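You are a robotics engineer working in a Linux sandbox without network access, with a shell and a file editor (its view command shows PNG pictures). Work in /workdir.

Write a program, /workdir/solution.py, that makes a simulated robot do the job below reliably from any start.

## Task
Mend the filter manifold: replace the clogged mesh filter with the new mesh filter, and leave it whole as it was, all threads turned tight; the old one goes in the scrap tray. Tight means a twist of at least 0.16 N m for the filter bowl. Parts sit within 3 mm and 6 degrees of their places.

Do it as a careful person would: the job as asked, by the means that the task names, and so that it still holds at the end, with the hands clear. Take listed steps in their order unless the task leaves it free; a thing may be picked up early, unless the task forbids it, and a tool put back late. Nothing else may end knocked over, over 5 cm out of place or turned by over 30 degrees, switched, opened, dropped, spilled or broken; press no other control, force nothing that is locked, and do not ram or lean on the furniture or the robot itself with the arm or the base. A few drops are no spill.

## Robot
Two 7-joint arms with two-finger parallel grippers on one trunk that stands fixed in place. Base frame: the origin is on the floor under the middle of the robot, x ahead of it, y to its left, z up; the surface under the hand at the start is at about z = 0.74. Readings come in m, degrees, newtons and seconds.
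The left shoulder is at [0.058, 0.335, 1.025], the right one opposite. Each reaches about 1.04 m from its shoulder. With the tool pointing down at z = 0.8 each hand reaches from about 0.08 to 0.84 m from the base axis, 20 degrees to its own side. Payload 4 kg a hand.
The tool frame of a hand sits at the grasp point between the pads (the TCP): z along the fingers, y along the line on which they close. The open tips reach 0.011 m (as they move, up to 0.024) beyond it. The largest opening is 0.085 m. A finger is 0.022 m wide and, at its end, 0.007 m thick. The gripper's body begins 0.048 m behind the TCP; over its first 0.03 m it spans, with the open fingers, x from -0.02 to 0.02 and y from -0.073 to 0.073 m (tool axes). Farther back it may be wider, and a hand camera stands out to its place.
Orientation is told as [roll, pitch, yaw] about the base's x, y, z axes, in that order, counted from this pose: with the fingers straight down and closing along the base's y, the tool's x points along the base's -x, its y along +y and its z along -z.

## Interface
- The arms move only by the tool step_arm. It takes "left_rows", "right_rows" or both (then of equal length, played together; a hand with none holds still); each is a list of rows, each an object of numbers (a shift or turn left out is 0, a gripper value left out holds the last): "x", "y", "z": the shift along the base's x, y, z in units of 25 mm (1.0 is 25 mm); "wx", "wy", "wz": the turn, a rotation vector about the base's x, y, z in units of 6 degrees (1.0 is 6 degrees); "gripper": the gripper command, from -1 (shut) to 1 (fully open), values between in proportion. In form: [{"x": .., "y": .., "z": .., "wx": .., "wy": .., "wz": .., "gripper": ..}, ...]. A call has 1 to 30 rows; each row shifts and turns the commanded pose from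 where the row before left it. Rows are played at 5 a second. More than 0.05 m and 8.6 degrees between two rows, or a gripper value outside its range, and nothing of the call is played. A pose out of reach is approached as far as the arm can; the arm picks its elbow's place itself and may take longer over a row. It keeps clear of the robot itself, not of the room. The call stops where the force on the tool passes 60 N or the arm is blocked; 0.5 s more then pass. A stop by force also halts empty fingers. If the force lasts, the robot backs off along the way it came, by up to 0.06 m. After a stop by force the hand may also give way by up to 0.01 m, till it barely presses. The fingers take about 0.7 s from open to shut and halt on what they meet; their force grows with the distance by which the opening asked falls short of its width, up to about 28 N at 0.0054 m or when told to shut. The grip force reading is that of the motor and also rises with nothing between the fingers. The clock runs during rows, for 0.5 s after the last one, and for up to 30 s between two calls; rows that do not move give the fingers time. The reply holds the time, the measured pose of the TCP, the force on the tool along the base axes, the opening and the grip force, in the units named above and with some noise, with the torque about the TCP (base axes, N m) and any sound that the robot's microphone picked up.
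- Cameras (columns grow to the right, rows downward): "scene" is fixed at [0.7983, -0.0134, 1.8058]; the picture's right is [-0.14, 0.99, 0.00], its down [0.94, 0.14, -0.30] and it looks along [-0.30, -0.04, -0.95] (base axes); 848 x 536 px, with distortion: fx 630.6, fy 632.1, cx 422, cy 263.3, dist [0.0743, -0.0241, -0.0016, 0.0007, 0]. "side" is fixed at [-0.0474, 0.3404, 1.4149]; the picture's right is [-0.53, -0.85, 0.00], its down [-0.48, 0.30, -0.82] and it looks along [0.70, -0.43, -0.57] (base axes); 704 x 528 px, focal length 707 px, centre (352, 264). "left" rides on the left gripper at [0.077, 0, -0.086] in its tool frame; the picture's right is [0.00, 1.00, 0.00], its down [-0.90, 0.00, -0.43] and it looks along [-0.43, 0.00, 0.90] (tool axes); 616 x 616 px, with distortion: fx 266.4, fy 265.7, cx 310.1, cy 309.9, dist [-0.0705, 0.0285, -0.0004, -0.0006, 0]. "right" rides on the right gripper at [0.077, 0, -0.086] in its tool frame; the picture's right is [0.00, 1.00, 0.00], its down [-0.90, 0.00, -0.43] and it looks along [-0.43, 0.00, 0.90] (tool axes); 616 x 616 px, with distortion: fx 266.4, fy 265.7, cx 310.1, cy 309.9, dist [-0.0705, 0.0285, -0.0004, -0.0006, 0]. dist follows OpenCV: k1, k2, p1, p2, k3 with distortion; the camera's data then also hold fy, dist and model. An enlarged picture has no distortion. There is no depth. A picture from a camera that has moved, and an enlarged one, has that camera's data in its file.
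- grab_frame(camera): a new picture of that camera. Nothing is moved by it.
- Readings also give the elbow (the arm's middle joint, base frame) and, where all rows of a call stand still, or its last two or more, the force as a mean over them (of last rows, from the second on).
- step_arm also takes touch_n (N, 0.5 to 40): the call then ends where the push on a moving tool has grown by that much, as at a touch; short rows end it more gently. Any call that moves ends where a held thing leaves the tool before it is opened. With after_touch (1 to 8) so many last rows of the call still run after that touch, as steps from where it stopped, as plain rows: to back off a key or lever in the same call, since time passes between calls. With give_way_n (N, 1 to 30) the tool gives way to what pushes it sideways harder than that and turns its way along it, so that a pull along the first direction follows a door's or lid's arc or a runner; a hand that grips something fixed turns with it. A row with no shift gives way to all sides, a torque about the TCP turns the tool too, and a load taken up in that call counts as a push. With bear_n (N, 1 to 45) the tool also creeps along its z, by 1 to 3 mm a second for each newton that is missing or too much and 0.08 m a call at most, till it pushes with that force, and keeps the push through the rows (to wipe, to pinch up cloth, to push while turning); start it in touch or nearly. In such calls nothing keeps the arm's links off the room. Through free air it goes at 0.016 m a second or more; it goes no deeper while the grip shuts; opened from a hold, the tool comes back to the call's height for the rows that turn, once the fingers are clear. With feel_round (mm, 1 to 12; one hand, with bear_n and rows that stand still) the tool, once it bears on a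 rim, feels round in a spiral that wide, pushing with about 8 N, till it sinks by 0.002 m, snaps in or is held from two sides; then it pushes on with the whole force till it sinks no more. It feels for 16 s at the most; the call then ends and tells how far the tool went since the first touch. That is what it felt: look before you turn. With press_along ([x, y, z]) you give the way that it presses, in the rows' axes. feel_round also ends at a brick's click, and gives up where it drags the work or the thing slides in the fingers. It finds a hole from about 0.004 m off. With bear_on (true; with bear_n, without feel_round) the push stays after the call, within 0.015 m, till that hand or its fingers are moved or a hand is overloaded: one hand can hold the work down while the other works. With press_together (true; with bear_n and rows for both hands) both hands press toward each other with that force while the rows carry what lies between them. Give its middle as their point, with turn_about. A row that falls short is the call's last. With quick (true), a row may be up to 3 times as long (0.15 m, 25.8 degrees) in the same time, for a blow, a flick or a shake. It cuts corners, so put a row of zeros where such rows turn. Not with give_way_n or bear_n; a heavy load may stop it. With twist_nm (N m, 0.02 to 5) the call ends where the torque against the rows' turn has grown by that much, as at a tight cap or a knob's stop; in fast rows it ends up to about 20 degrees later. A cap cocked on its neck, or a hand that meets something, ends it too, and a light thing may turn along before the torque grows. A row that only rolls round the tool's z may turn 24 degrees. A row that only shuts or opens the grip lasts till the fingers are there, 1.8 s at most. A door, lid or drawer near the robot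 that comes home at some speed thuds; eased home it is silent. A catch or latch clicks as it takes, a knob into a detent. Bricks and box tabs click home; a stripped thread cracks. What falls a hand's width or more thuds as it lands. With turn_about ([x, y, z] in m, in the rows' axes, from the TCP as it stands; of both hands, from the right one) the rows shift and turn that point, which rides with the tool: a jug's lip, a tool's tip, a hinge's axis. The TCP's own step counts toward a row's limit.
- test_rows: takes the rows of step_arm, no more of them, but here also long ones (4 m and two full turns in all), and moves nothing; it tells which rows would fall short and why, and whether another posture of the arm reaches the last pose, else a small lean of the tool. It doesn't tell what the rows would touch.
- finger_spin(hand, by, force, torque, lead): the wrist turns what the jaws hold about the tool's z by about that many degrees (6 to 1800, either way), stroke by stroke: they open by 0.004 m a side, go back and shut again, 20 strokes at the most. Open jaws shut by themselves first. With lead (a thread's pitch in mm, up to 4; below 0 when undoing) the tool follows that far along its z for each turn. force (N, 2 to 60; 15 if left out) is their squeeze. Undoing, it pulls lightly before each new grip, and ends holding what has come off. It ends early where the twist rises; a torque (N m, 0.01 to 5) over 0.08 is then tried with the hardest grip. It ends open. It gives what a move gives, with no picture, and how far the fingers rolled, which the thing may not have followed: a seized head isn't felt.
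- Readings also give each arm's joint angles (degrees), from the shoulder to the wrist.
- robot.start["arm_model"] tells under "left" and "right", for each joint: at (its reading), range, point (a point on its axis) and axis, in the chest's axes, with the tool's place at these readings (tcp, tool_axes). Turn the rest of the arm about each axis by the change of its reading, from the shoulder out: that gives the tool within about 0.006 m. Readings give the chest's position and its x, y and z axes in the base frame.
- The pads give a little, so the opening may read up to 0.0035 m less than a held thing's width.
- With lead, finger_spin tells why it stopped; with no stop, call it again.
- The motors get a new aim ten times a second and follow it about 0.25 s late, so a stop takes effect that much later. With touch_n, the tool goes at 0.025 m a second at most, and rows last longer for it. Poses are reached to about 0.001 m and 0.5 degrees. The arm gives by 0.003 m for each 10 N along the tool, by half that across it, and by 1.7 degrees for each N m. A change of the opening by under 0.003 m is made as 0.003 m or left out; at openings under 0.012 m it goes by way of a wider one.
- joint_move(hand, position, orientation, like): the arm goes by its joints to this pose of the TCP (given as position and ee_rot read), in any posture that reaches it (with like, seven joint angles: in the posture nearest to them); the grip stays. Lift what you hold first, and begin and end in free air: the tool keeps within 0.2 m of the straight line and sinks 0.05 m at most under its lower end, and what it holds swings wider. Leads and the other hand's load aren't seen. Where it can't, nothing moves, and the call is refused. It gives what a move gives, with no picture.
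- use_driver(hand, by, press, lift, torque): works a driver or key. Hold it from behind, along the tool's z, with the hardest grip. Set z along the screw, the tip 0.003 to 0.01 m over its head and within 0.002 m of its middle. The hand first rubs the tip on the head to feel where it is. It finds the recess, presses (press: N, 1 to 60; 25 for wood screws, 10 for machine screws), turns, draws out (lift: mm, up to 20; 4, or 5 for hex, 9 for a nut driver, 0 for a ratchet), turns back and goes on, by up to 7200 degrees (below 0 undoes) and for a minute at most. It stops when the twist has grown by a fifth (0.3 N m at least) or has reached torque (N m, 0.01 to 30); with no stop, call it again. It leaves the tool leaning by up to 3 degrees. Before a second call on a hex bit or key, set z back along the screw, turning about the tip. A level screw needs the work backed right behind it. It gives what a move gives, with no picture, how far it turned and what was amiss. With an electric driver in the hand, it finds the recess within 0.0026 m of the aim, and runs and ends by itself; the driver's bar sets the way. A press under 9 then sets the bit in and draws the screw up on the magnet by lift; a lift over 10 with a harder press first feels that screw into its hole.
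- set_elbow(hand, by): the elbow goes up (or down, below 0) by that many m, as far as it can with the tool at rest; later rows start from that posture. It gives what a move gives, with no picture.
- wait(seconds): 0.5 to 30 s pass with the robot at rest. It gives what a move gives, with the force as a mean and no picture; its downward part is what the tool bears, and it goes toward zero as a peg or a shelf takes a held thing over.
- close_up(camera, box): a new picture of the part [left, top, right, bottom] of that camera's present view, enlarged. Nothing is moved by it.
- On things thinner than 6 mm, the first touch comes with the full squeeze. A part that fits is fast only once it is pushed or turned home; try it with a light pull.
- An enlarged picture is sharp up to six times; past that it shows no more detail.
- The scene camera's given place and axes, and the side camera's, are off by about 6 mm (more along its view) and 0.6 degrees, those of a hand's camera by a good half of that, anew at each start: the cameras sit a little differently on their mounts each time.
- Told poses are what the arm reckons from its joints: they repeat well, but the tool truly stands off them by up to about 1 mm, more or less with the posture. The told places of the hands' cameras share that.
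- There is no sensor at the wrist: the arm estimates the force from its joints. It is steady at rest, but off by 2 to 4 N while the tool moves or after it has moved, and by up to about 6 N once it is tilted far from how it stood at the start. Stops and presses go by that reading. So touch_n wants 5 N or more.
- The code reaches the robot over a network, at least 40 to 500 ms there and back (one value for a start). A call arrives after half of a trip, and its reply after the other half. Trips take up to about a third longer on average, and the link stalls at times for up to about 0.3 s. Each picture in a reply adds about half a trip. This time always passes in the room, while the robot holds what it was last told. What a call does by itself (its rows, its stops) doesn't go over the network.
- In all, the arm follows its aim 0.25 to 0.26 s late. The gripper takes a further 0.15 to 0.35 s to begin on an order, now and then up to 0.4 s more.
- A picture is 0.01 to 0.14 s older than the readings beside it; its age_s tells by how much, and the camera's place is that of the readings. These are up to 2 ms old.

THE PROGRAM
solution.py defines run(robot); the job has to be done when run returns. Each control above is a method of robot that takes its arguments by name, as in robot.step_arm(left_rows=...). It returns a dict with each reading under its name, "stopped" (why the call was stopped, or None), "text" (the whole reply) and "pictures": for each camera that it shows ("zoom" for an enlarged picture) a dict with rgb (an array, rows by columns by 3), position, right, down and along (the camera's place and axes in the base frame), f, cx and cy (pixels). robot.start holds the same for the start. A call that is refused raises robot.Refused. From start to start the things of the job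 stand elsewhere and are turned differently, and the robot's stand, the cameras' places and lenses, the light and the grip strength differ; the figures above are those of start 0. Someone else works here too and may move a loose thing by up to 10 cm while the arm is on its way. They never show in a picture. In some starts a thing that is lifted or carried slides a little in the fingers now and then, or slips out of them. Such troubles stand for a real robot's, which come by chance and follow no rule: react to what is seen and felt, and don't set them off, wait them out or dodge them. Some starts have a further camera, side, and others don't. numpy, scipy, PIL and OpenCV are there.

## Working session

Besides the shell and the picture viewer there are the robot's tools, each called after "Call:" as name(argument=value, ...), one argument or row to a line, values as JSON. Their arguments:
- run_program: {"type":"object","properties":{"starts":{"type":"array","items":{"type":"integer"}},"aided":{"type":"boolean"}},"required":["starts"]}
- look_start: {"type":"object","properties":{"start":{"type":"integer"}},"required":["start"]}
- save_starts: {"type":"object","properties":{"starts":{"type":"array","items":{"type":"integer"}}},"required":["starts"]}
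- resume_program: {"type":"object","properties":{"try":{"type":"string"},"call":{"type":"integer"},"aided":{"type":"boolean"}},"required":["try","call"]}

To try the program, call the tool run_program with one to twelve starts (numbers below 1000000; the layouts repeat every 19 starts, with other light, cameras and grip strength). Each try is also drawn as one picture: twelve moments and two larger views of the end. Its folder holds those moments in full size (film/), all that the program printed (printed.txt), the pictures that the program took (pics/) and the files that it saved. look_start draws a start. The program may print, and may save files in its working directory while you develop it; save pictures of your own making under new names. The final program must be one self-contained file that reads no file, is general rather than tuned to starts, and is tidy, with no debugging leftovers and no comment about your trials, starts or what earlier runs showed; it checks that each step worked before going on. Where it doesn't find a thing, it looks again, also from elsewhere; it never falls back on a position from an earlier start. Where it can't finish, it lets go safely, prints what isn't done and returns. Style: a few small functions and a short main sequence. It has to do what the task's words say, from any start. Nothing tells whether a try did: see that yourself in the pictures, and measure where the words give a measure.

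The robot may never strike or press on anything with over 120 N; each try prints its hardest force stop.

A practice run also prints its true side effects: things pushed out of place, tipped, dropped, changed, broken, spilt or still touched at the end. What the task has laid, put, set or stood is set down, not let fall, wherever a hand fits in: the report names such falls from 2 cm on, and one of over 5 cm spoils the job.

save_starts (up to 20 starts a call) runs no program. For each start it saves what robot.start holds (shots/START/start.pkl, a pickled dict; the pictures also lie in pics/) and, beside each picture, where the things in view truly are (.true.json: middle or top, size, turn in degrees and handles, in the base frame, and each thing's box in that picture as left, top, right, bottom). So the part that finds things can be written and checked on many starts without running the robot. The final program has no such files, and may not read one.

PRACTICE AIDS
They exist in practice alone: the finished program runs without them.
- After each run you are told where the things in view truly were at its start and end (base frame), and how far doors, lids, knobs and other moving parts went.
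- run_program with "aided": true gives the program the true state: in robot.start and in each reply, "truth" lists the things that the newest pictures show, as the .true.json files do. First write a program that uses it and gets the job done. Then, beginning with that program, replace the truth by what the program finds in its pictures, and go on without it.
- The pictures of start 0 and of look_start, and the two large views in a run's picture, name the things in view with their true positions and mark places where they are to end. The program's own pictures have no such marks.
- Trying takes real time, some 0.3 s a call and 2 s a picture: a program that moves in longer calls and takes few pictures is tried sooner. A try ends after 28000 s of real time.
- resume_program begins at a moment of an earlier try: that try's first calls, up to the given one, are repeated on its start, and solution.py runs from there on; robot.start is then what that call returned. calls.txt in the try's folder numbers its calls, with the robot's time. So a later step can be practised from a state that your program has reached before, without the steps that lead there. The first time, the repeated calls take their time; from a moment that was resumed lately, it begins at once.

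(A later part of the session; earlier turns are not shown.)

```bash
cd /workdir && wc -l src/main.py && sed -n 1,430p src/main.py
```

```text
1261 src/main.py
"""Replace the clogged mesh filter of the filter manifold.

The hand cameras find the parts by fitting their outlines, and a height map of the bench keeps
the gripper clear of everything else. Each move of a part is checked by feel and by sight; a part
that is not where it should be is searched for and picked up as it lies.

A pose of a hand is [x, y, z, yaw, tilt]: the jaws always close along a level line, and the tilt
swings the fingers from straight down toward the heading given by the yaw.
"""
from contextlib import suppress
from dataclasses import dataclass, replace
from functools import lru_cache
from itertools import chain, combinations, product
from typing import Callable, NamedTuple

import cv2
import numpy as np
from scipy.optimize import least_squares
from scipy.spatial import cKDTree
from scipy.spatial.transform import Rotation

UP = np.array([0.0, 0.0, 1.0])
BENCH = 0.74
BLOCK_TOP = 0.788
TRAY_FLOOR, TRAY_RIM = 0.743, 0.77
MAP_CORNER, MAP_CELL, MAP_SHAPE = np.array([-0.1, -1.0]), 0.002, (1000, 700)
MARGIN, HEADROOM = 0.015, 0.02  # kept beside and above things while travelling
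FULL_GAP = 0.085
PITCH, STROKE = 0.002, 300  # of the bowl's thread; degrees in one turn of the wrist
TWIST = 0.3  # N m with which the bowl is tightened


class Mishap(Exception):
    """A step went wrong in a way that another try may mend."""


class Slip(Mishap):
    """A part has left the jaws."""


class Unfinished(Exception):
    """The job cannot go on."""


class Place(NamedTuple):
    centre: np.ndarray
    axis: np.ndarray

    @property
    def stands(self):
        return abs(self.axis[2]) > 0.94


# ---------------------------------------------------------------- geometry

def length(vectors):
    return np.linalg.norm(vectors, axis=-1)


def unit(vectors):
    return vectors / (length(vectors)[..., None] + 1e-12)


def angle(first, second):
    return np.degrees(np.arccos(np.clip((unit(first) * unit(second)).sum(-1), -1, 1)))


def bearing(vector):
    return np.degrees(np.arctan2(vector[1], vector[0]))


def heading(yaw):
    return np.array([np.cos(np.radians(yaw)), np.sin(np.radians(yaw)), 0])


def wrapped(degrees):
    return (degrees + 180) % 360 - 180


def grid(*ranges):
    return np.array(list(product(*ranges)), float)


def tool_axes(poses):
    turns = Rotation.from_euler('ZY', poses[..., 3:].reshape(-1, 2) * [1, -1], degrees=True)
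    return turns.as_matrix().reshape(*poses.shape[:-1], 3, 3) * [-1, 1, -1]


def resampled(poses, shift, turn):
    """The path through the poses, in even steps of at most this shift and turn."""
    steps = np.diff(poses, axis=0)
    way = np.r_[0, np.cumsum(np.maximum(length(steps[:, :3]) / shift, length(steps[:, 3:]) / turn))]
    marks = np.linspace(0, way[-1], int(way[-1]) + 2)
    return np.column_stack([np.interp(marks, way, column) for column in np.transpose(poses)])


def tip_reach(gap):
    return 0.011 + 0.013 * np.sqrt(max(0, 1 - (gap / FULL_GAP) ** 2))


def gripper_boxes(gap):
    """Fingers and palm (the first eight), camera and wrist, as ranges along the tool's axes."""
    pad, tip = gap / 2, tip_reach(gap)
    half = [(-0.011, 0.011, pad, pad + 0.007, tip - 0.038, tip),
            (-0.011, 0.011, pad, pad + 0.014, tip - 0.045, tip - 0.007),
            (-0.02, 0.02, pad, pad + 0.027, -0.085, tip - 0.04),
            (-0.02, 0.02, 0, min(0.073, pad + 0.05), -0.085, -0.048)]
    other_half = [(a, b, -d, -c, e, f) for a, b, c, d, e, f in half]
    rest = [(0, 0.105, -0.02, 0.02, -0.125, -0.07),
            (0, 0.085, -0.045, 0.045, -0.17, -0.125),
            (-0.046, 0.046, -0.055, 0.055, -0.36, -0.085)]
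    return np.reshape(half + other_half + rest, (-1, 3, 2))


@lru_cache
def gripper_points(*gaps):
    """Points all over the gripper's surface at these openings, in the tool frame."""
    faces = []
    for box in np.vstack([gripper_boxes(gap) for gap in gaps]):
        points = grid(*(np.linspace(low, high, 2 + int((high - low) / 0.009)) for low, high in box))
        faces.append(points[(points[..., None] == box).any((1, 2))])
    return np.unique(np.vstack(faces), axis=0)


def slab(middle, yaw, xs, ys, top):
    """The upper corners of a box that is set out from a point along a heading."""
    corners = middle + grid(xs, ys) @ [heading(yaw), heading(yaw + 90)]
    return np.c_[corners[:, :2], np.full(4, top)]


def build_up(heights, points):
    """Raise the height map to the top of the points, all over their footprint."""
    cells = np.round((points[:, :2] - MAP_CORNER) / MAP_CELL).astype(np.int32)
    layer = cv2.fillConvexPoly(np.zeros_like(heights), cv2.convexHull(cells), points[:, 2].max())
    np.maximum(heights, layer, out=heights)


def look_up(heights, points):
    cells = np.round((points[..., :2] - MAP_CORNER) / MAP_CELL).astype(int)
    return heights[cells[..., 1].clip(0, MAP_SHAPE[0] - 1), cells[..., 0].clip(0, MAP_SHAPE[1] - 1)]


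def lowest(poses, body, heights):
    """The least height of the TCP, for each pose, that keeps these tool points over the map."""
    points = body @ np.swapaxes(tool_axes(poses), -1, -2)
    return (look_up(heights, points + poses[..., None, :3]) - points[..., 2]).max(-1)


# ---------------------------------------------------------------- the parts and how they look

def ramp(value, low, high):
    return np.clip((value - low) / (high - low), 0, 1)


def blur(image, sigma):
    return cv2.GaussianBlur(image, (0, 0), sigma)


def disc(size):
    return cv2.getStructuringElement(cv2.MORPH_ELLIPSE, (int(size) | 1,) * 2)


def blue(view, pixel):
    red, _, blue_ = cv2.split(blur(view.rgb, 1))
    return ramp((blue_ - red) / (blue_ + red + 0.15), 0.06, 0.16)


def black(view, pixel):
    rgb = blur(view.rgb, 1)
    red, green, blue_ = cv2.split(rgb)
    light = rgb.max(2)
    around = cv2.dilate(light, np.ones((3, 3)), iterations=max(2, round(0.002 / pixel)))
    dark = ramp(light, 0.48, 0.36)
    edge = ramp(light / (around + 0.01), 0.8, 0.6) * ramp(light, 0.7, 0.6)
    sheen = ramp(green - (red + blue_) / 2, 0.07, 0.04) * ramp(light, 0.95, 0.8)
    return np.maximum.reduce([dark, edge, sheen]) * ramp(np.abs(red - blue_), 0.22, 0.16)


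def coiled(view, pixel):
    light = np.log(blur(view.rgb[..., [0, 2]].mean(2), 0.00022 / pixel) + 0.15)
    wires = view.free * ramp(cv2.morphologyEx(light, cv2.MORPH_TOPHAT, disc(0.0032 / pixel)), 0.08, 0.16)
    coil = cv2.morphologyEx(wires, cv2.MORPH_CLOSE, disc(0.005 / pixel))
    return cv2.dilate(cv2.morphologyEx(coil, cv2.MORPH_OPEN, disc(0.0015 / pixel)), disc(0.001 / pixel))


def clogged(wall):
    return ramp(np.abs(blur(wall[12:-8], 1) - blur(wall[12:-8], 3)).mean(), 0.026, 0.042)


def clean(wall):
    return 1 - clogged(wall)


def striped(wall):
    along, around = (np.abs(np.diff(wall, axis=axis)).mean() + 1e-6 for axis in (0, 1))
    return ramp(along / around, 0.5, 1.8)


def ribbed(wall):
    top, bottom = (np.abs(np.diff(zone.mean(0), 2)).mean() + 1e-6 for zone in (wall[-15:-2], wall[2:15]))
    return ramp(top / bottom, 0.3, 1.5)


@dataclass(eq=False)
class Part:
    name: str
    cue: Callable  # how much each pixel of a view looks like it
    marks: Callable  # how much an unrolled wall looks like its own, the right way up
    profile: tuple  # rings of (height, radius, whether the wall above the ring shows the cue)
    bore: float  # radius of the hole through it
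    width: float  # opening of the jaws that hold it
    hold: float  # where it is pinched, above its centre
    seat: float  # height of its centre when it is put on the manifold
    sure: float  # the belief that is enough there, where some of it is hidden

    def __post_init__(self):
        self.half, self.radius = self.profile[-1][0], self.profile[0][1]

    def extent(self, axis, direction=UP):
        """How far it reaches from its centre along a direction."""
        share = min(1, abs(axis @ direction))
        return self.half * share + self.radius * np.sqrt(1 - share ** 2)

    def rims(self, place):
        across = unit(np.cross(place.axis, [0.6, 0.48, 0.64]))
        turns = np.linspace(0, 2 * np.pi, 32, endpoint=False)[:, None]
        circle = np.cos(turns) * across + np.sin(turns) * np.cross(place.axis, across)
        return np.array([place.centre + h * place.axis + r * circle for h, r, _ in self.profile])

    def outline(self, place):
        return self.rims(place).reshape(-1, 3)


CAPPED = ((-0.038, 0.013, 1), (-0.0305, 0.013, 0), (0.0305, 0.013, 1), (0.038, 0.013, 0))
COIL = ((-0.01, 0.011, 1), (0.01, 0.011, 0))
COLLARED = ((-0.053, 0.0245, 1), (-0.036, 0.0245, 1), (-0.033, 0.022, 1), (0.05, 0.0225, 1), (0.053, 0.02, 0))
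NEW = Part('new mesh filter', blue, clean, CAPPED, bore=0.0085, width=0.0258, hold=0.01, seat=0.826, sure=0.25)
OLD = replace(NEW, name='clogged mesh filter', marks=clogged)
SPRING = Part('filter spring', coiled, striped, COIL, bore=0.008, width=0.0214, hold=0, seat=0.874, sure=0.28)
BOWL = Part('filter bowl', black, ribbed, COLLARED, bore=0, width=0.0443, hold=0.024, seat=0.849, sure=0.6)


# ---------------------------------------------------------------- seeing

@dataclass
class View:
    """A pinhole picture, with its colours balanced and the gripper's own pixels marked as not free."""
    origin: np.ndarray
    axes: np.ndarray
    focal: float
    middle: np.ndarray
    rgb: np.ndarray = None
    free: np.ndarray = None

    def mounted(self, error):
        return replace(self, origin=self.origin + self.axes @ error[:3],
                       axes=self.axes @ Rotation.from_rotvec(error[3:]).as_matrix())

    def project(self, points):
        local = (points - self.origin) @ self.axes
        return local[..., :2] / np.maximum(local[..., 2:], 0.005) * self.focal + self.middle

    def on_level(self, pixels, z):
        rays = np.insert((pixels - self.middle) / self.focal, 2, 1, axis=-1) @ self.axes.T
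        return self.origin + rays * (z - self.origin[2]) / np.minimum(rays[..., 2:], -0.01)

    def pixel_size(self, point):
        return max((point - self.origin) @ self.axes[:, 2], 0.05) / self.focal

    def sample(self, image, points):
        return cv2.remap(image, self.project(points).astype(np.float32), None, cv2.INTER_LINEAR)


def fill(canvas, pixels, value):
    corners = np.round(pixels.reshape(-1, 2) * 16).astype(np.int32)
    cv2.fillConvexPoly(canvas, cv2.convexHull(corners), value, shift=4)


def draw(part, place, view, corner, shape):
    """The cue that the part would give in a window of the view."""
    canvas = np.zeros(shape, np.float32)
    rims = part.rims(place)
    eye = (view.origin - place.centre) @ place.axis
    for i in sorted(range(len(rims) - 1), key=lambda i: -abs(part.profile[i][0] - eye)):
        fill(canvas, view.project(rims[i:i + 2]) - corner, part.profile[i][2])
    if part.bore and abs(eye) > part.half:
        cap = rims[-2:] if eye > 0 else rims[:2]
        middles = cap.mean(1, keepdims=True)
        mouths = view.project(middles + unit(cap - middles) * part.bore) - corner
        area, hole = cv2.intersectConvexConvex(*mouths.astype(np.float32))
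        if area > 1:
            fill(canvas, hole, 0)
    return canvas


class Sight:
    """What one view shows of one part that is thought to be near a point."""

    def __init__(self, part, view, point):
        self.part, self.view, self.pixel = part, view, view.pixel_size(point)
        self.cue = part.cue(view, self.pixel).astype(np.float32)

    def window(self, place, margin):
        """Cue, free pixels, a way to draw the part and the pixel size, in a small window round a place."""
        pixel = self.view.pixel_size(place.centre)
        step = max(1, round(0.0008 / pixel))
        outline = self.view.project(self.part.outline(place))
        corner = np.floor(outline.min(0) - margin / pixel)
        size = np.minimum(np.ceil((outline.max(0) + margin / pixel - corner) / step), 400).astype(int)

        def shrink(image):
            return cv2.resize(image, size, interpolation=cv2.INTER_AREA)

        def cut(image):
            return shrink(cv2.warpAffine(image, np.c_[np.eye(2), -corner], size * step, flags=cv2.INTER_NEAREST))

        def model(other):
            return shrink(draw(self.part, other, self.view, corner, size[::-1] * step))

        return cut(self.cue), cut(self.view.free), model, pixel * step

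    def match(self, place, must_show=0.85):
        """Overlap, from 0 to 1, of the cue with the part drawn at this place."""
        cue, free, model, pixel = self.window(place, 0.006)
        drawn = model(place)
        near = cv2.dilate(drawn, np.ones((3, 3)), iterations=max(1, round(0.004 / pixel))) > 0
        union = (np.maximum(cue, drawn) * free * near).sum()
        return (np.minimum(cue, drawn) * free).sum() / max(union, must_show * drawn.sum(), 1)

    def misfit(self, around, softness):
        """The blurred difference between cue and drawing, as a function of places near this one."""
        cue, free, model, pixel = self.window(around, 0.006 + 3 * softness)
        gain = 2e4 * pixel * np.sqrt(softness)
        return lambda place: gain * blur((model(place) - cue) * free, softness / pixel).ravel()

    def marks(self, place):
        """How well the wall that faces the camera bears the part's own marks."""
        facing = unit(np.cross(place.axis, np.cross(self.view.origin - place.centre, place.axis)))
        turns = np.linspace(-0.8, 0.8, 48)[:, None]
        arc = self.part.width / 2 * (np.cos(turns) * facing + np.sin(turns) * np.cross(place.axis, facing))
        wall = place.centre + np.linspace(-0.9, 0.9, 48)[:, None, None] * self.part.half * place.axis + arc
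        return self.part.marks(np.log(self.view.sample(blur(self.view.rgb.mean(2), 1), wall) + 0.1))

    def guesses(self, heights):
        """The best places, standing or lying on the map, for each strong patch of the cue."""
        part = self.part
        small = cv2.resize(self.cue * self.view.free, None, fx=0.25, fy=0.25, interpolation=cv2.INTER_AREA)
        heat = blur(small, part.radius / self.pixel / 4)
        peaks = np.argwhere((heat == cv2.dilate(heat, np.ones((7, 7)))) & (heat > 0.1))
        peaks = sorted(peaks, key=lambda peak: -heat[tuple(peak)])[:8]
        offset = part.half - 0.004 if part.cue is blue else 0
        for peak, level in product(peaks, (BENCH, BLOCK_TOP)):
            for axes in ([UP, -UP], [heading(yaw) for yaw in range(0, 360, 15)]):
                places = []
                for axis in axes:
                    height = level + part.extent(axis) + offset * axis[2]
                    place = Place(self.view.on_level(4 * peak[::-1] + 1.5, height) - offset * axis, axis)
                    if abs(look_up(heights, place.centre) - level) < 0.012:
                        places.append(place)
                if places:
                    yield max(places, key=self.match)


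def fit(sights, place, shifts, turns=()):
    """The place that suits the sights best; shifts and turns are how far it is likely to be off."""
    moves = np.array([np.r_[s, 0, 0, 0] for s in shifts] + [np.r_[0, 0, 0, np.radians(t)] for t in turns])
    sizes = length(moves * np.repeat([1, sights[0].part.half + 0.01], 3))

    def moved(amounts):
        twist = amounts @ moves
        return Place(place.centre + twist[:3], Rotation.from_rotvec(twist[3:]).apply(place.axis))

    def misfit(amounts):
        return np.concatenate([measure(moved(amounts)) for measure in measures])

    amounts = np.zeros(len(moves))
    for softness in (0.004, 0.002, 0.001):
        measures = [sight.misfit(moved(amounts), softness) for sight in sights]
        for _ in range(5):
            slope = np.array([(misfit(amounts + nudge) - misfit(amounts - nudge)) / (2 * nudge.max())
                              for nudge in np.diag(0.0006 / sizes)])
            step = np.linalg.solve(slope @ slope.T + np.eye(len(moves)), slope @ misfit(amounts) + amounts)
            size = np.abs(step * sizes).max() + 1e-9
            amounts = amounts - step * min(1, 1.5 * softness / size)
            if size < softness / 15:
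                break
    return moved(amounts)


def fit_resting(sights, place, rise=0.0005, lean=0):
    """Fit a part that rests on something: it may be shifted, and turned if it lies."""
    turns = [] if place.stands else [15 * UP]
    if lean:
        turns += list(lean * np.eye(3)[:2]) if place.stands else [lean * unit(np.cross(UP, place.axis))]
    return fit(sights, place, np.diag([0.03, 0.03, rise]), turns)


def belief(sights, place, must_show=0.85):
    """How surely the part is at this place, by the two sights that show it best."""
    beliefs = [sight.match(place, must_show) * (0.4 + 0.6 * sight.marks(place)) for sight in sights]
    return np.mean(sorted(beliefs)[-2:]) if sights else 0


def recognise(sights, guesses):
    """The most believable place that a fit of all sights reaches from one of the guesses."""
    def refined(place):
        matches = [sight.match(place) for sight in sights]
        clear = [sight for sight, match in zip(sights, matches) if match >= 0.6 * max(matches)]
        if len(clear) == 1:
            return fit_resting(clear, place)
        centre, axis = fit_resting(clear, place, 0.008, 5)
        if abs(axis[2]) > 0.985:
            return fit_resting(clear, Place(centre, UP * np.sign(axis[2])), 0.008)
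        return Place(centre, unit(axis * [1, 1, abs(axis[2]) > 0.07]))

    ranked = sorted(guesses, key=lambda place: -belief(sights, place))
    best = max(map(refined, ranked[:4]), key=lambda place: belief(sights, place))
    return max(map(refined, [best, Place(best.centre, -best.axis)]), key=lambda place: belief(sights, place))


def is_green(rgb):
    return rgb[..., 1] > 1.08 * rgb[..., [0, 2]].max(-1)


def specks(view):
    """Pixels of the light specks on the bench."""
    ground = cv2.medianBlur((ramp(view.rgb, 0, 2) * 255).astype(np.uint8), 31) / 127.5 + 0.01
    gain = (view.rgb / ground).min(2)
    clear = cv2.erode((is_green(ground) & (blur(gain, 1) > 0.8)).astype(np.uint8), np.ones((15, 15)))
    _, _, stats, middles = cv2.connectedComponentsWithStats((blur(gain, 0.8) > 1.13).astype(np.uint8))
```

```bash
cd /workdir && sed -n 431,860p src/main.py
```

```text
    found = [m for m, area in zip(middles, stats[:, 4]) if 6 < area < 300 and clear[int(m[1]), int(m[0])]]
    return np.reshape(found, (-1, 2))


def mount_error(views):
    """The error of the camera's mount that makes all views agree about the specks on the bench."""
    marks = [specks(view) for view in views]

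    def on_bench(error):
        return [view.mounted(error).on_level(pixels, BENCH)[:, :2] for view, pixels in zip(views, marks)]

    def misfit(error):
        points = on_bench(error)
        return np.concatenate([(points[i][a] - points[j][b]).ravel() for i, j, a, b in pairs] + [0.04 * error])

    error = np.zeros(6)
    for reach in (0.025, 0.012, 0.005, 0.002):
        points, pairs = on_bench(error), []
        for i, j in combinations(range(len(views)), 2):
            distances, nearest = cKDTree(points[j]).query(points[i])
            pairs.append((i, j, distances < reach, nearest[distances < reach]))
        error = least_squares(misfit, error, loss='cauchy', f_scale=reach / 5, x_scale=0.003).x
    return error


def see_tray(view):
    """Middle, yaw and half sizes of the red tray, if the view shows the whole of it."""
    red, green, blue_ = cv2.split(blur(view.rgb, 1))
    mask = ((red > 1.5 * green) & (blue_ > 0.62 * green) & (view.free > 0)).astype(np.uint8)
    patches, _ = cv2.findContours(cv2.morphologyEx(mask, cv2.MORPH_CLOSE, disc(7)), cv2.RETR_EXTERNAL,
                                  cv2.CHAIN_APPROX_SIMPLE)
    for patch in filter(lambda patch: cv2.contourArea(patch) > 1000, patches):
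        foot, rim = (cv2.convexHull(np.float32(1000 * view.on_level(patch, z)[..., :2])) for z in (BENCH, TRAY_RIM))
        area, shared = cv2.intersectConvexConvex(foot, rim)
        if area > 10000:
            middle, sizes, yaw = cv2.minAreaRect(shared)
            if 115 < min(sizes) and 132 < max(sizes) < 170:
                return np.r_[middle, 0] / 1000, yaw, np.array(sizes) / 2000
    return None


def see_leaflet(view):
    """The leaflet that stands behind the work, as a flight of steps; none if there is no such sheet."""
    rgb = blur(view.rgb, 1)
    paper = ramp(rgb.min(2) / (rgb.max(2) + 0.01), 0.82, 0.9) * ramp(rgb.min(2), 0.6, 0.9)
    contrast = (paper - is_green(rgb) * ramp(rgb[..., 1], 0.5, 0.7)).astype(np.float32) * view.free
    back, side = grid(np.arange(-0.0275, 0.08, 0.005), np.arange(-0.26, 0.27, 0.02)).T
    signs = np.where((back > 0) & (np.abs(side) < 0.21), 1, -1)
    rise = BENCH + 2 * back.clip(0)
    best = np.array([0.82, 0, 0])
    for scale in (1, 0.2, 0.04):
        tries = best + scale * grid(np.linspace(-0.2, 0.2, 21), np.linspace(-0.4, 0.4, 15), np.linspace(-30, 30, 13))
        points = (tries[:, :2] @ [1, 1j])[:, None] + np.exp(1j * np.radians(tries[:, 2:])) * (back + 1j * side)
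        scores = view.sample(contrast, np.dstack(np.broadcast_arrays(points.real, points.imag, rise))) @ signs
        best = tries[scores.argmax()]
    if scores.max() < 0.3 * len(signs):
        return []
    return [slab(best * [1, 1, 0], best[2], (depth, 0.2), (-0.22, 0.22), BENCH + 2 * depth + 0.004)
            for depth in np.arange(0, 0.135, 0.004)]


def see_manifold(views, axis):
    """The manifold's body as boxes, turned to the brass fittings at its two ends."""
    offsets = grid(*[np.arange(-0.08, 0.08, 0.002)] * 2, [0])
    offsets = offsets[np.abs(length(offsets) - 0.067) < 0.012]
    red, green, blue_ = np.mean([v.sample(v.rgb, (axis + offsets + 0.768 * UP)[None])[0] for v in views], 0).T
    brass = ramp((red - blue_) * (red > green), 0.1, 0.3)
    yaw = wrapped(np.degrees(np.angle(brass @ (offsets @ [1, 1j, 0]) ** 2)) + 180) / 2
    boxes = [((-0.052, 0.052), (-0.079, 0.079), 0.749), ((-0.03, 0.03), (-0.049, 0.049), BLOCK_TOP),
             ((-0.044, 0), (0.01, 0.042), 0.785), ((-0.01, 0.01), (-0.076, 0.076), 0.778),
             ((-0.02, 0.02), (-0.02, 0.02), 0.797), ((-0.003, 0.003), (-0.003, 0.003), 0.878)]
    return [slab(axis, yaw, *box) for box in boxes]


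def see_bare(views, spots):
    """Those of the spots that have bare bench all round them in one of the views."""
    around = spots[:, None] + grid(*[np.linspace(-0.04, 0.04, 9)] * 2, [0])
    shares = [view.sample(is_green(blur(view.rgb, 2)) * view.free, around).mean(1) for view in views]
    return spots[np.max(shares, 0) > 0.93]


# ---------------------------------------------------------------- a hand and its camera

class Hand:
    def __init__(self, robot, side):
        self.robot, self.side, self.reply = robot, side, robot.start
        self.sign = 1 if side == 'left' else -1
        self.shoulder = np.array([0.058, 0.335 * self.sign, 1.025])
        self.home = np.array([0.36, 0.48 * self.sign, 1.12, 50 * self.sign, 0])
        self.lens = robot.start['pictures'][side]
        self.mount, self.balance, self.first_views = np.zeros(6), 1, []

    @property
    def gap(self):
        return self.reply[f'{self.side}_finger_gap']

    @property
    def position(self):
        return np.array(self.reply[f'{self.side}_position'])

    @property
    def axes(self):
        return Rotation.from_euler('xyz', self.reply[f'{self.side}_ee_rot'], degrees=True).as_matrix() * [-1, 1, -1]

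    @property
    def pose(self):
        return np.r_[self.position, wrapped(bearing(self.axes[:, 1]) - 90), bearing(-self.axes[2, ::-2])]

    def holds(self, part):
        return abs(self.gap - part.width) < 0.003

    def yaw_at(self, point, turn):
        """The yaw that is turned this far outward from the arm's line to a point."""
        return bearing(point - self.shoulder) + self.sign * turn

    def strain(self, poses):
        """How hard poses are on the arm's reach and wrist, with the elbow up; 1 is the limit."""
        axes = tool_axes(poses)
        line = poses[..., :3] - 0.3095 * axes[..., 2] - self.shoulder
        reach, sideways = length(line), unit(np.cross(UP, line))
        cosine = np.clip((reach ** 2 + 0.3143 ** 2 - 0.4208 ** 2) / (2 * reach * 0.3143), -1, 1)[..., None]
        forearm = cosine * unit(line) - np.sqrt(1 - cosine ** 2) * np.cross(unit(line), sideways)
        hinge = np.cross(forearm, axes[..., 2])
        return np.maximum.reduce([1 + 2 * (reach - 0.72), 1 + 2 * (0.33 - reach), 1 + 4 * (0.2 - length(line[..., :2])),
                                  angle(sideways, heading(90 + 20 * self.sign)) / 80, angle(hinge, sideways) / 120,
                                  np.abs(angle(forearm, axes[..., 2]) - 70) / 42, angle(hinge, -axes[..., 1]) / 158])

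    def step(self, rows, **options):
        """Play rows; tell whether they all ran."""
        for first in range(0, len(rows), 30):
            self.reply = self.robot.step_arm(**{f'{self.side}_rows': rows[first:first + 30]}, **options)
            if self.reply['stopped']:
                return False
        return True

    def follow(self, poses, pace=0.03, **options):
        """Go through the poses; tell whether nothing stopped the hand."""
        path = np.vstack([self.pose, poses])
        path[:, 3] = np.unwrap(path[:, 3], period=360)
        path = resampled(path, pace, 7.5)
        axes = Rotation.from_matrix([self.axes, *tool_axes(path[1:])])
        turns = (axes[1:] * axes[:-1].inv()).as_rotvec(degrees=True)
        steps = np.c_[np.diff(path[:, :3], axis=0) / 0.025, turns / 6]
        return self.step([dict(zip(('x', 'y', 'z', 'wx', 'wy', 'wz'), row)) for row in steps.tolist()], **options)

    def at_height(self, z):
        return np.r_[self.position[:2], z, self.pose[3:]]

    def lower(self, pose, beyond=0):
        """Go down to a pose, or a little beyond, till something is met; tell how far above it the hand ends."""
        while True:
            before = self.position[2]
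            free = self.follow([pose - beyond * np.eye(5)[2]], 0.005, touch_n=7)
            if free or min(self.position[2] - pose[2], before - self.position[2]) < 0.003:
                return self.position[2] - pose[2]

    def feel_in(self):
        """Feel round, pressing lightly downward, till what is held sinks into its seat."""
        self.step([{'z': 0}] * 3, bear_n=10, feel_round=6, press_along=[0, 0, -1])

    def roll(self, degrees):
        rows = int(abs(degrees) / 23.5) + 1
        return self.step([{'wz': degrees / rows / 6}] * rows)

    def jaws(self, gap):
        self.step([{'gripper': 2 * gap / FULL_GAP - 1}])

    def go_home(self):
        self.jaws(FULL_GAP)
        try:
            self.reply = self.robot.joint_move(hand=self.side, position=self.home[:3].tolist(),
                                               orientation=[0, 0, 50 * self.sign], like=[-43, 4, -17, 89, 1, 87, 156])
        except self.robot.Refused:
            self.follow([self.home])

    def camera(self):
        mount = np.array([[0, -0.903, -0.43], [1, 0, 0], [0, -0.43, 0.903]])
        return View(self.position + self.axes @ [0.077, 0, -0.086], self.axes @ mount,
                    self.lens['f'], np.array([self.lens['cx'], self.lens['cy']]))

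    def faces(self, points):
        camera = self.camera()
        central = (np.abs(camera.project(points) - [310, 200]) < [220, 120]).all(-1)
        return central & (np.abs(length(points - camera.origin) - 0.37) < 0.13)

    def view(self, point=None, radius=None):
        """A picture taken at rest: of all that the camera sees, or enlarged round a point."""
        self.reply = self.robot.wait(seconds=0.5)
        size = len(self.lens['rgb'])
        middle, half = np.full(2, size / 2), size / 2
        if point is not None:
            half = np.clip(radius / self.camera().pixel_size(point), size / 12, half)
            middle = np.clip(self.camera().project(point), half, size - half)
        box = np.round(np.r_[middle - half, middle + half]).astype(int).tolist()
        picture = self.robot.close_up(camera=self.side, box=box)['pictures']['zoom']
        view = View(np.array(picture['position']), np.column_stack([picture[k] for k in ('right', 'down', 'along')]),
                    picture['f'], np.array([picture['cx'], picture['cy']]),
                    (picture['rgb'] * self.balance).astype(np.float32),
                    np.ones(picture['rgb'].shape[:2], np.float32)).mounted(self.mount)
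        for box in gripper_boxes(self.gap)[:8]:
            fill(view.free, view.project(self.position + grid(*box + [-0.0012, 0.0012]) @ self.axes.T), 0)
        return view

    def calibrate(self):
        """Look at the bench from all round, to learn the camera's colour cast and how it sits."""
        station = np.array([0.48, 0.15 * self.sign, 1.0])
        self.follow([[0.5, 0.05 * self.sign, 1.08, 0, 38]], 0.045)
        views = [self.view()]
        self.follow([np.r_[station, self.yaw_at(station, 45), 0]])
        for turn in (90, 90, 90, -270):
            views.append(self.view())
            self.roll(self.sign * turn)
        bench = np.median([view.rgb[:len(view.rgb) // 2] for view in views], axis=(0, 1, 2))
        self.balance = np.float32([0.85, 1, 0.8] / bench)
        views = [replace(view, rgb=view.rgb * self.balance) for view in views]
        self.mount = mount_error(views)
        self.first_views = [view.mounted(self.mount) for view in views]

    def route(self, start, end, body, heights):
        """A path that climbs once, just enough to clear the map, and that the arm can follow; or None."""
        short = wrapped(end[3] - start[3])
        for share, turn in product((None, 0.5, 0, 1), (short, short - np.copysign(360, short))):
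            stops = [start, np.r_[end[:3], start[3] + turn, end[4]]]
            if share is not None:
                stops.insert(1, np.array([0.5, 0.15 * self.sign, 0.95, start[3] + share * turn, 0]))
            path = resampled(stops, 0.012, 4)
            z = np.maximum(path[:, 2], lowest(path, body, heights) + HEADROOM)
            z = np.maximum.reduce([z, np.r_[z[1:], 0], np.r_[0, z[:-1]]])
            path[:, 2] = np.minimum(np.maximum.accumulate(z), np.maximum.accumulate(z[::-1])[::-1])
            if self.strain(path).max() < max(1.02, self.strain(path[0]) + 0.02):
                return np.vstack([path, np.r_[end[:3], path[-1, 3:]]])
        return None


# ---------------------------------------------------------------- grasps

class Hold(NamedTuple):
    """A part in the jaws, with its place in the tool frame."""
    part: Part
    place: Place

    def poses(self, spots, yaws, lean):
        """Poses that rest the part on the spots, its axis leaning so far from upright toward the yaw."""
        tilt = wrapped(bearing(-self.place.axis[::-2]) - lean)
        poses = np.array([np.r_[spot, yaw, tilt] for spot, yaw in product(spots, yaws)])
        poses[:, :3] += (self.part.radius if lean else self.part.half) * UP - tool_axes(poses) @ self.place.centre
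        return poses


def hold_at(part, place, position, axes):
    return Hold(part, Place((place.centre - position) @ axes, place.axis @ axes))


def grasps(part, place, tilt):
    """Poses that pinch the part at this tilt, with the finger tips short of what it rests or will rest on."""
    end = max(0, part.half - 0.013)
    yaws = range(0, 360, 15) if place.stands else bearing(place.axis) + np.array([0, 180])
    for yaw, hold in product(yaws, {part.hold} if place.stands else {part.hold, end, 0, -end}):
        axes = tool_axes(np.array([0, 0, 0, yaw, tilt]))
        tip = hold * place.axis + 0.015 * axes[:, 2]
        for up in (place.axis, UP):
            tip += up * max(0, 0.003 - part.extent(place.axis, up) - tip @ up + 0.011 * abs(axes[:, 0] @ up))
        yield np.r_[place.centre + tip - tip_reach(part.width) * axes[:, 2], yaw, tilt], abs(hold - part.hold)


def rakes(part, place, way):
    """Poses from which the shut finger tips roll a lying part by its top, or push it by its end, this way."""
    poses = np.c_[np.zeros((60, 3)), grid(bearing(way) + np.arange(0, 360, 30), (-20, 0, 15, 30, 45))]
    axes = tool_axes(poses)
    edge = tip_reach(0) * axes[..., 2] - 0.011 * axes[..., 0] * np.sign(axes[:, 2:, 0].round(3))
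    lengthwise = abs(way @ place.axis) > 0.7
    poses[:, :3] = place.centre - edge + (-(part.half + 0.025) * way if lengthwise else (part.width / 2 - 0.003) * UP)
    return poses


class Goal(NamedTuple):
    name: str
    spots: Callable  # points on which a part may be set down there, the best first
    has: Callable  # whether a part is there


class Plan(NamedTuple):
    grasp: np.ndarray
    opening: float
    spot: np.ndarray
    yaw: float
    lean: float


# ---------------------------------------------------------------- the job

class Job:
    def __init__(self, robot):
        self.hands = [Hand(robot, 'right'), Hand(robot, 'left')]
        self.hand = self.hands[0]
        self.fixtures = np.full(MAP_SHAPE, BENCH, np.float32)
        self.places = {}
        self.axis = self.tray = self.bare = self.tight_height = self.held = None
        self.aside = Goal('set aside', self.bench_spots, self.is_aside)
        self.scrap = Goal('in the scrap tray', self.tray_spots, self.is_in_tray)
        self.manifold = Goal('on the manifold', self.seat_spots, self.is_seated)

    # where things are and where they go

    def heights(self, margin=0, without=()):
        heights = self.fixtures.copy()
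        for part, place in self.places.items():
            if part not in without:
                build_up(heights, part.outline(place))
        if self.tray:
            middle, yaw, (x, y) = self.tray
            for turn, out, side in ((0, x, y), (90, y, x), (180, x, y), (270, y, x)):
                build_up(heights, slab(middle, yaw + turn, (out - 0.005, out), (-side, side), TRAY_RIM))
        return cv2.dilate(heights, disc(2 * margin / MAP_CELL))

    def seat(self, part):
        return Place(self.axis + part.seat * UP, UP)

    def seat_spots(self, part):
        return [self.axis + (part.seat - part.half) * UP]

    def tray_spots(self, part):
        middle, yaw, _ = self.tray
        offsets = sorted(grid(*[(0, -0.025, 0.025)] * 2), key=length)
        return middle + TRAY_FLOOR * UP + np.array(offsets) @ [heading(yaw), heading(yaw + 90)]

    def bench_spots(self, part):
        spots = self.bare[look_up(self.heights(0.08, [part]), self.bare) < BENCH + 0.001]
        for place in self.places.values():
            spots = spots if place.stands else spots[length(spots - place.centre) > 0.15]
        handy = self.axis + 0.16 * heading(bearing(self.hands[0].shoulder - self.axis))
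        return spots[np.argsort(length((spots - handy)[:, :2]))[:12]]

    def is_on_stem(self, part):
        centre, axis = self.places[part]
        return length(centre - self.seat(part).centre) < 0.01 and axis[2] > 0.97

    def is_seated(self, part):
        return self.is_on_stem(part) and length((self.places[part].centre - self.axis)[:2]) < 0.0023

    def is_aside(self, part):
        return length(self.places[part].centre[:2] - self.axis[:2]) > 0.04

    def is_in_tray(self, part):
        middle, yaw, halves = self.tray
        offset = (self.places[part].centre - middle) @ np.transpose([heading(yaw), heading(yaw + 90)])
        return (np.abs(offset) < halves - 0.01).all() and self.places[part].centre[2] < 0.79

    # getting about

    def clearance(self, held):
        """The points that travel with the hand and the map that they must stay over."""
        if held:
            body = np.vstack([gripper_points(held.part.width), held.part.outline(held.place)])
            return body, self.heights(MARGIN, [held.part])
        return gripper_points(FULL_GAP, 0.045), np.maximum(self.heights(MARGIN), BENCH + 2 * BOWL.half)

    def above(self, poses, held):
        """The poses, lifted to where the hand can travel."""
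        lifted = poses.copy()
        lifted[..., 2] = np.maximum(poses[..., 2], lowest(poses, *self.clearance(held)) + HEADROOM)
        return lifted

    def check_hold(self):
        if self.held and not self.hand.holds(self.held.part):
            raise Slip(f'the {self.held.part.name} slipped out')

    def rise(self):
        clear = self.above(self.hand.pose, self.held)
        free = clear[2] < self.hand.position[2] + 0.002 or self.hand.follow([clear], 0.012 if self.held else 0.025)
        self.check_hold()
        if not free:
            raise Mishap('the hand could not rise')

    def travel(self, pose):
        self.rise()
        path = self.hand.route(self.hand.pose, pose, *self.clearance(self.held))
        if path is None:
            raise Mishap('the arm has no way to get there')
        free = self.hand.follow(path, 0.03 if self.held else 0.04)
        if free and length(self.hand.position - pose[:3]) > 0.001:
            free = self.hand.follow([pose])
        self.check_hold()
        if not free or length(self.hand.position - pose[:3]) > 0.005:
            raise Mishap('the hand did not get there')

    def use(self, hand):
        if hand is not self.hand:
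            with suppress(Mishap):
                self.travel(self.hand.home)
            self.hand.go_home()
            self.hand = hand
        if not hand.first_views:
            hand.calibrate()

    def face(self, point, distance, turn, tilt=0):
        """Go where the camera faces a point, about at this turn and tilt of the hand; tell whether it could."""
        changes = grid(range(-30, 31, 15), range(-60, 51, 10))
        poses = np.c_[np.zeros((len(changes), 3)), changes + [self.hand.yaw_at(point, turn), 0]]
        poses[:, :3] = point - distance * tool_axes(poses)[..., 2]
        lifted = self.above(poses, None)
        costs = np.abs(changes - [0, tilt]) @ [1 / 30, 1 / 15] + (lifted - poses)[:, 2] / 0.04
        costs[(self.hand.strain(lifted) > 1) | (lifted[:, 2] > poses[:, 2] + 0.1)] = np.inf
        if costs.min() < np.inf:
            with suppress(Mishap):
                self.travel(lifted[costs.argmin()])
                return True
        return False

    # finding the parts

    def sight(self, part, point):
        return Sight(part, self.hand.view(point, 0.025 + 1.3 * part.half), point)

    def inspect(self, part, guess, heights):
        """Look at a place from all sides; note where the part is, if it is there."""
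        sights = [self.sight(part, guess.centre) for turn in (45, 135, 225, 315)
                  if self.face(guess.centre, 0.13, turn, 20 if part is SPRING else 0)]
        if not sights:
            return False
        place = recognise(sights, [guess, *(other for sight in sights for other in sight.guesses(heights))])
        if belief(sights, place) < 0.55:
            return False
        self.places[part] = place if part is BOWL or place.axis[2] > 0 else Place(place.centre, -place.axis)
        return True

    def sweep(self, part, cells, near, turn):
        """Sights of a part that cover those cells of the bench that the hand can face, outward from a point."""
        point, reach = near, grid(*[(-0.02 - part.half, 0, 0.02 + part.half)] * 2, [0])
        while len(cells):
```

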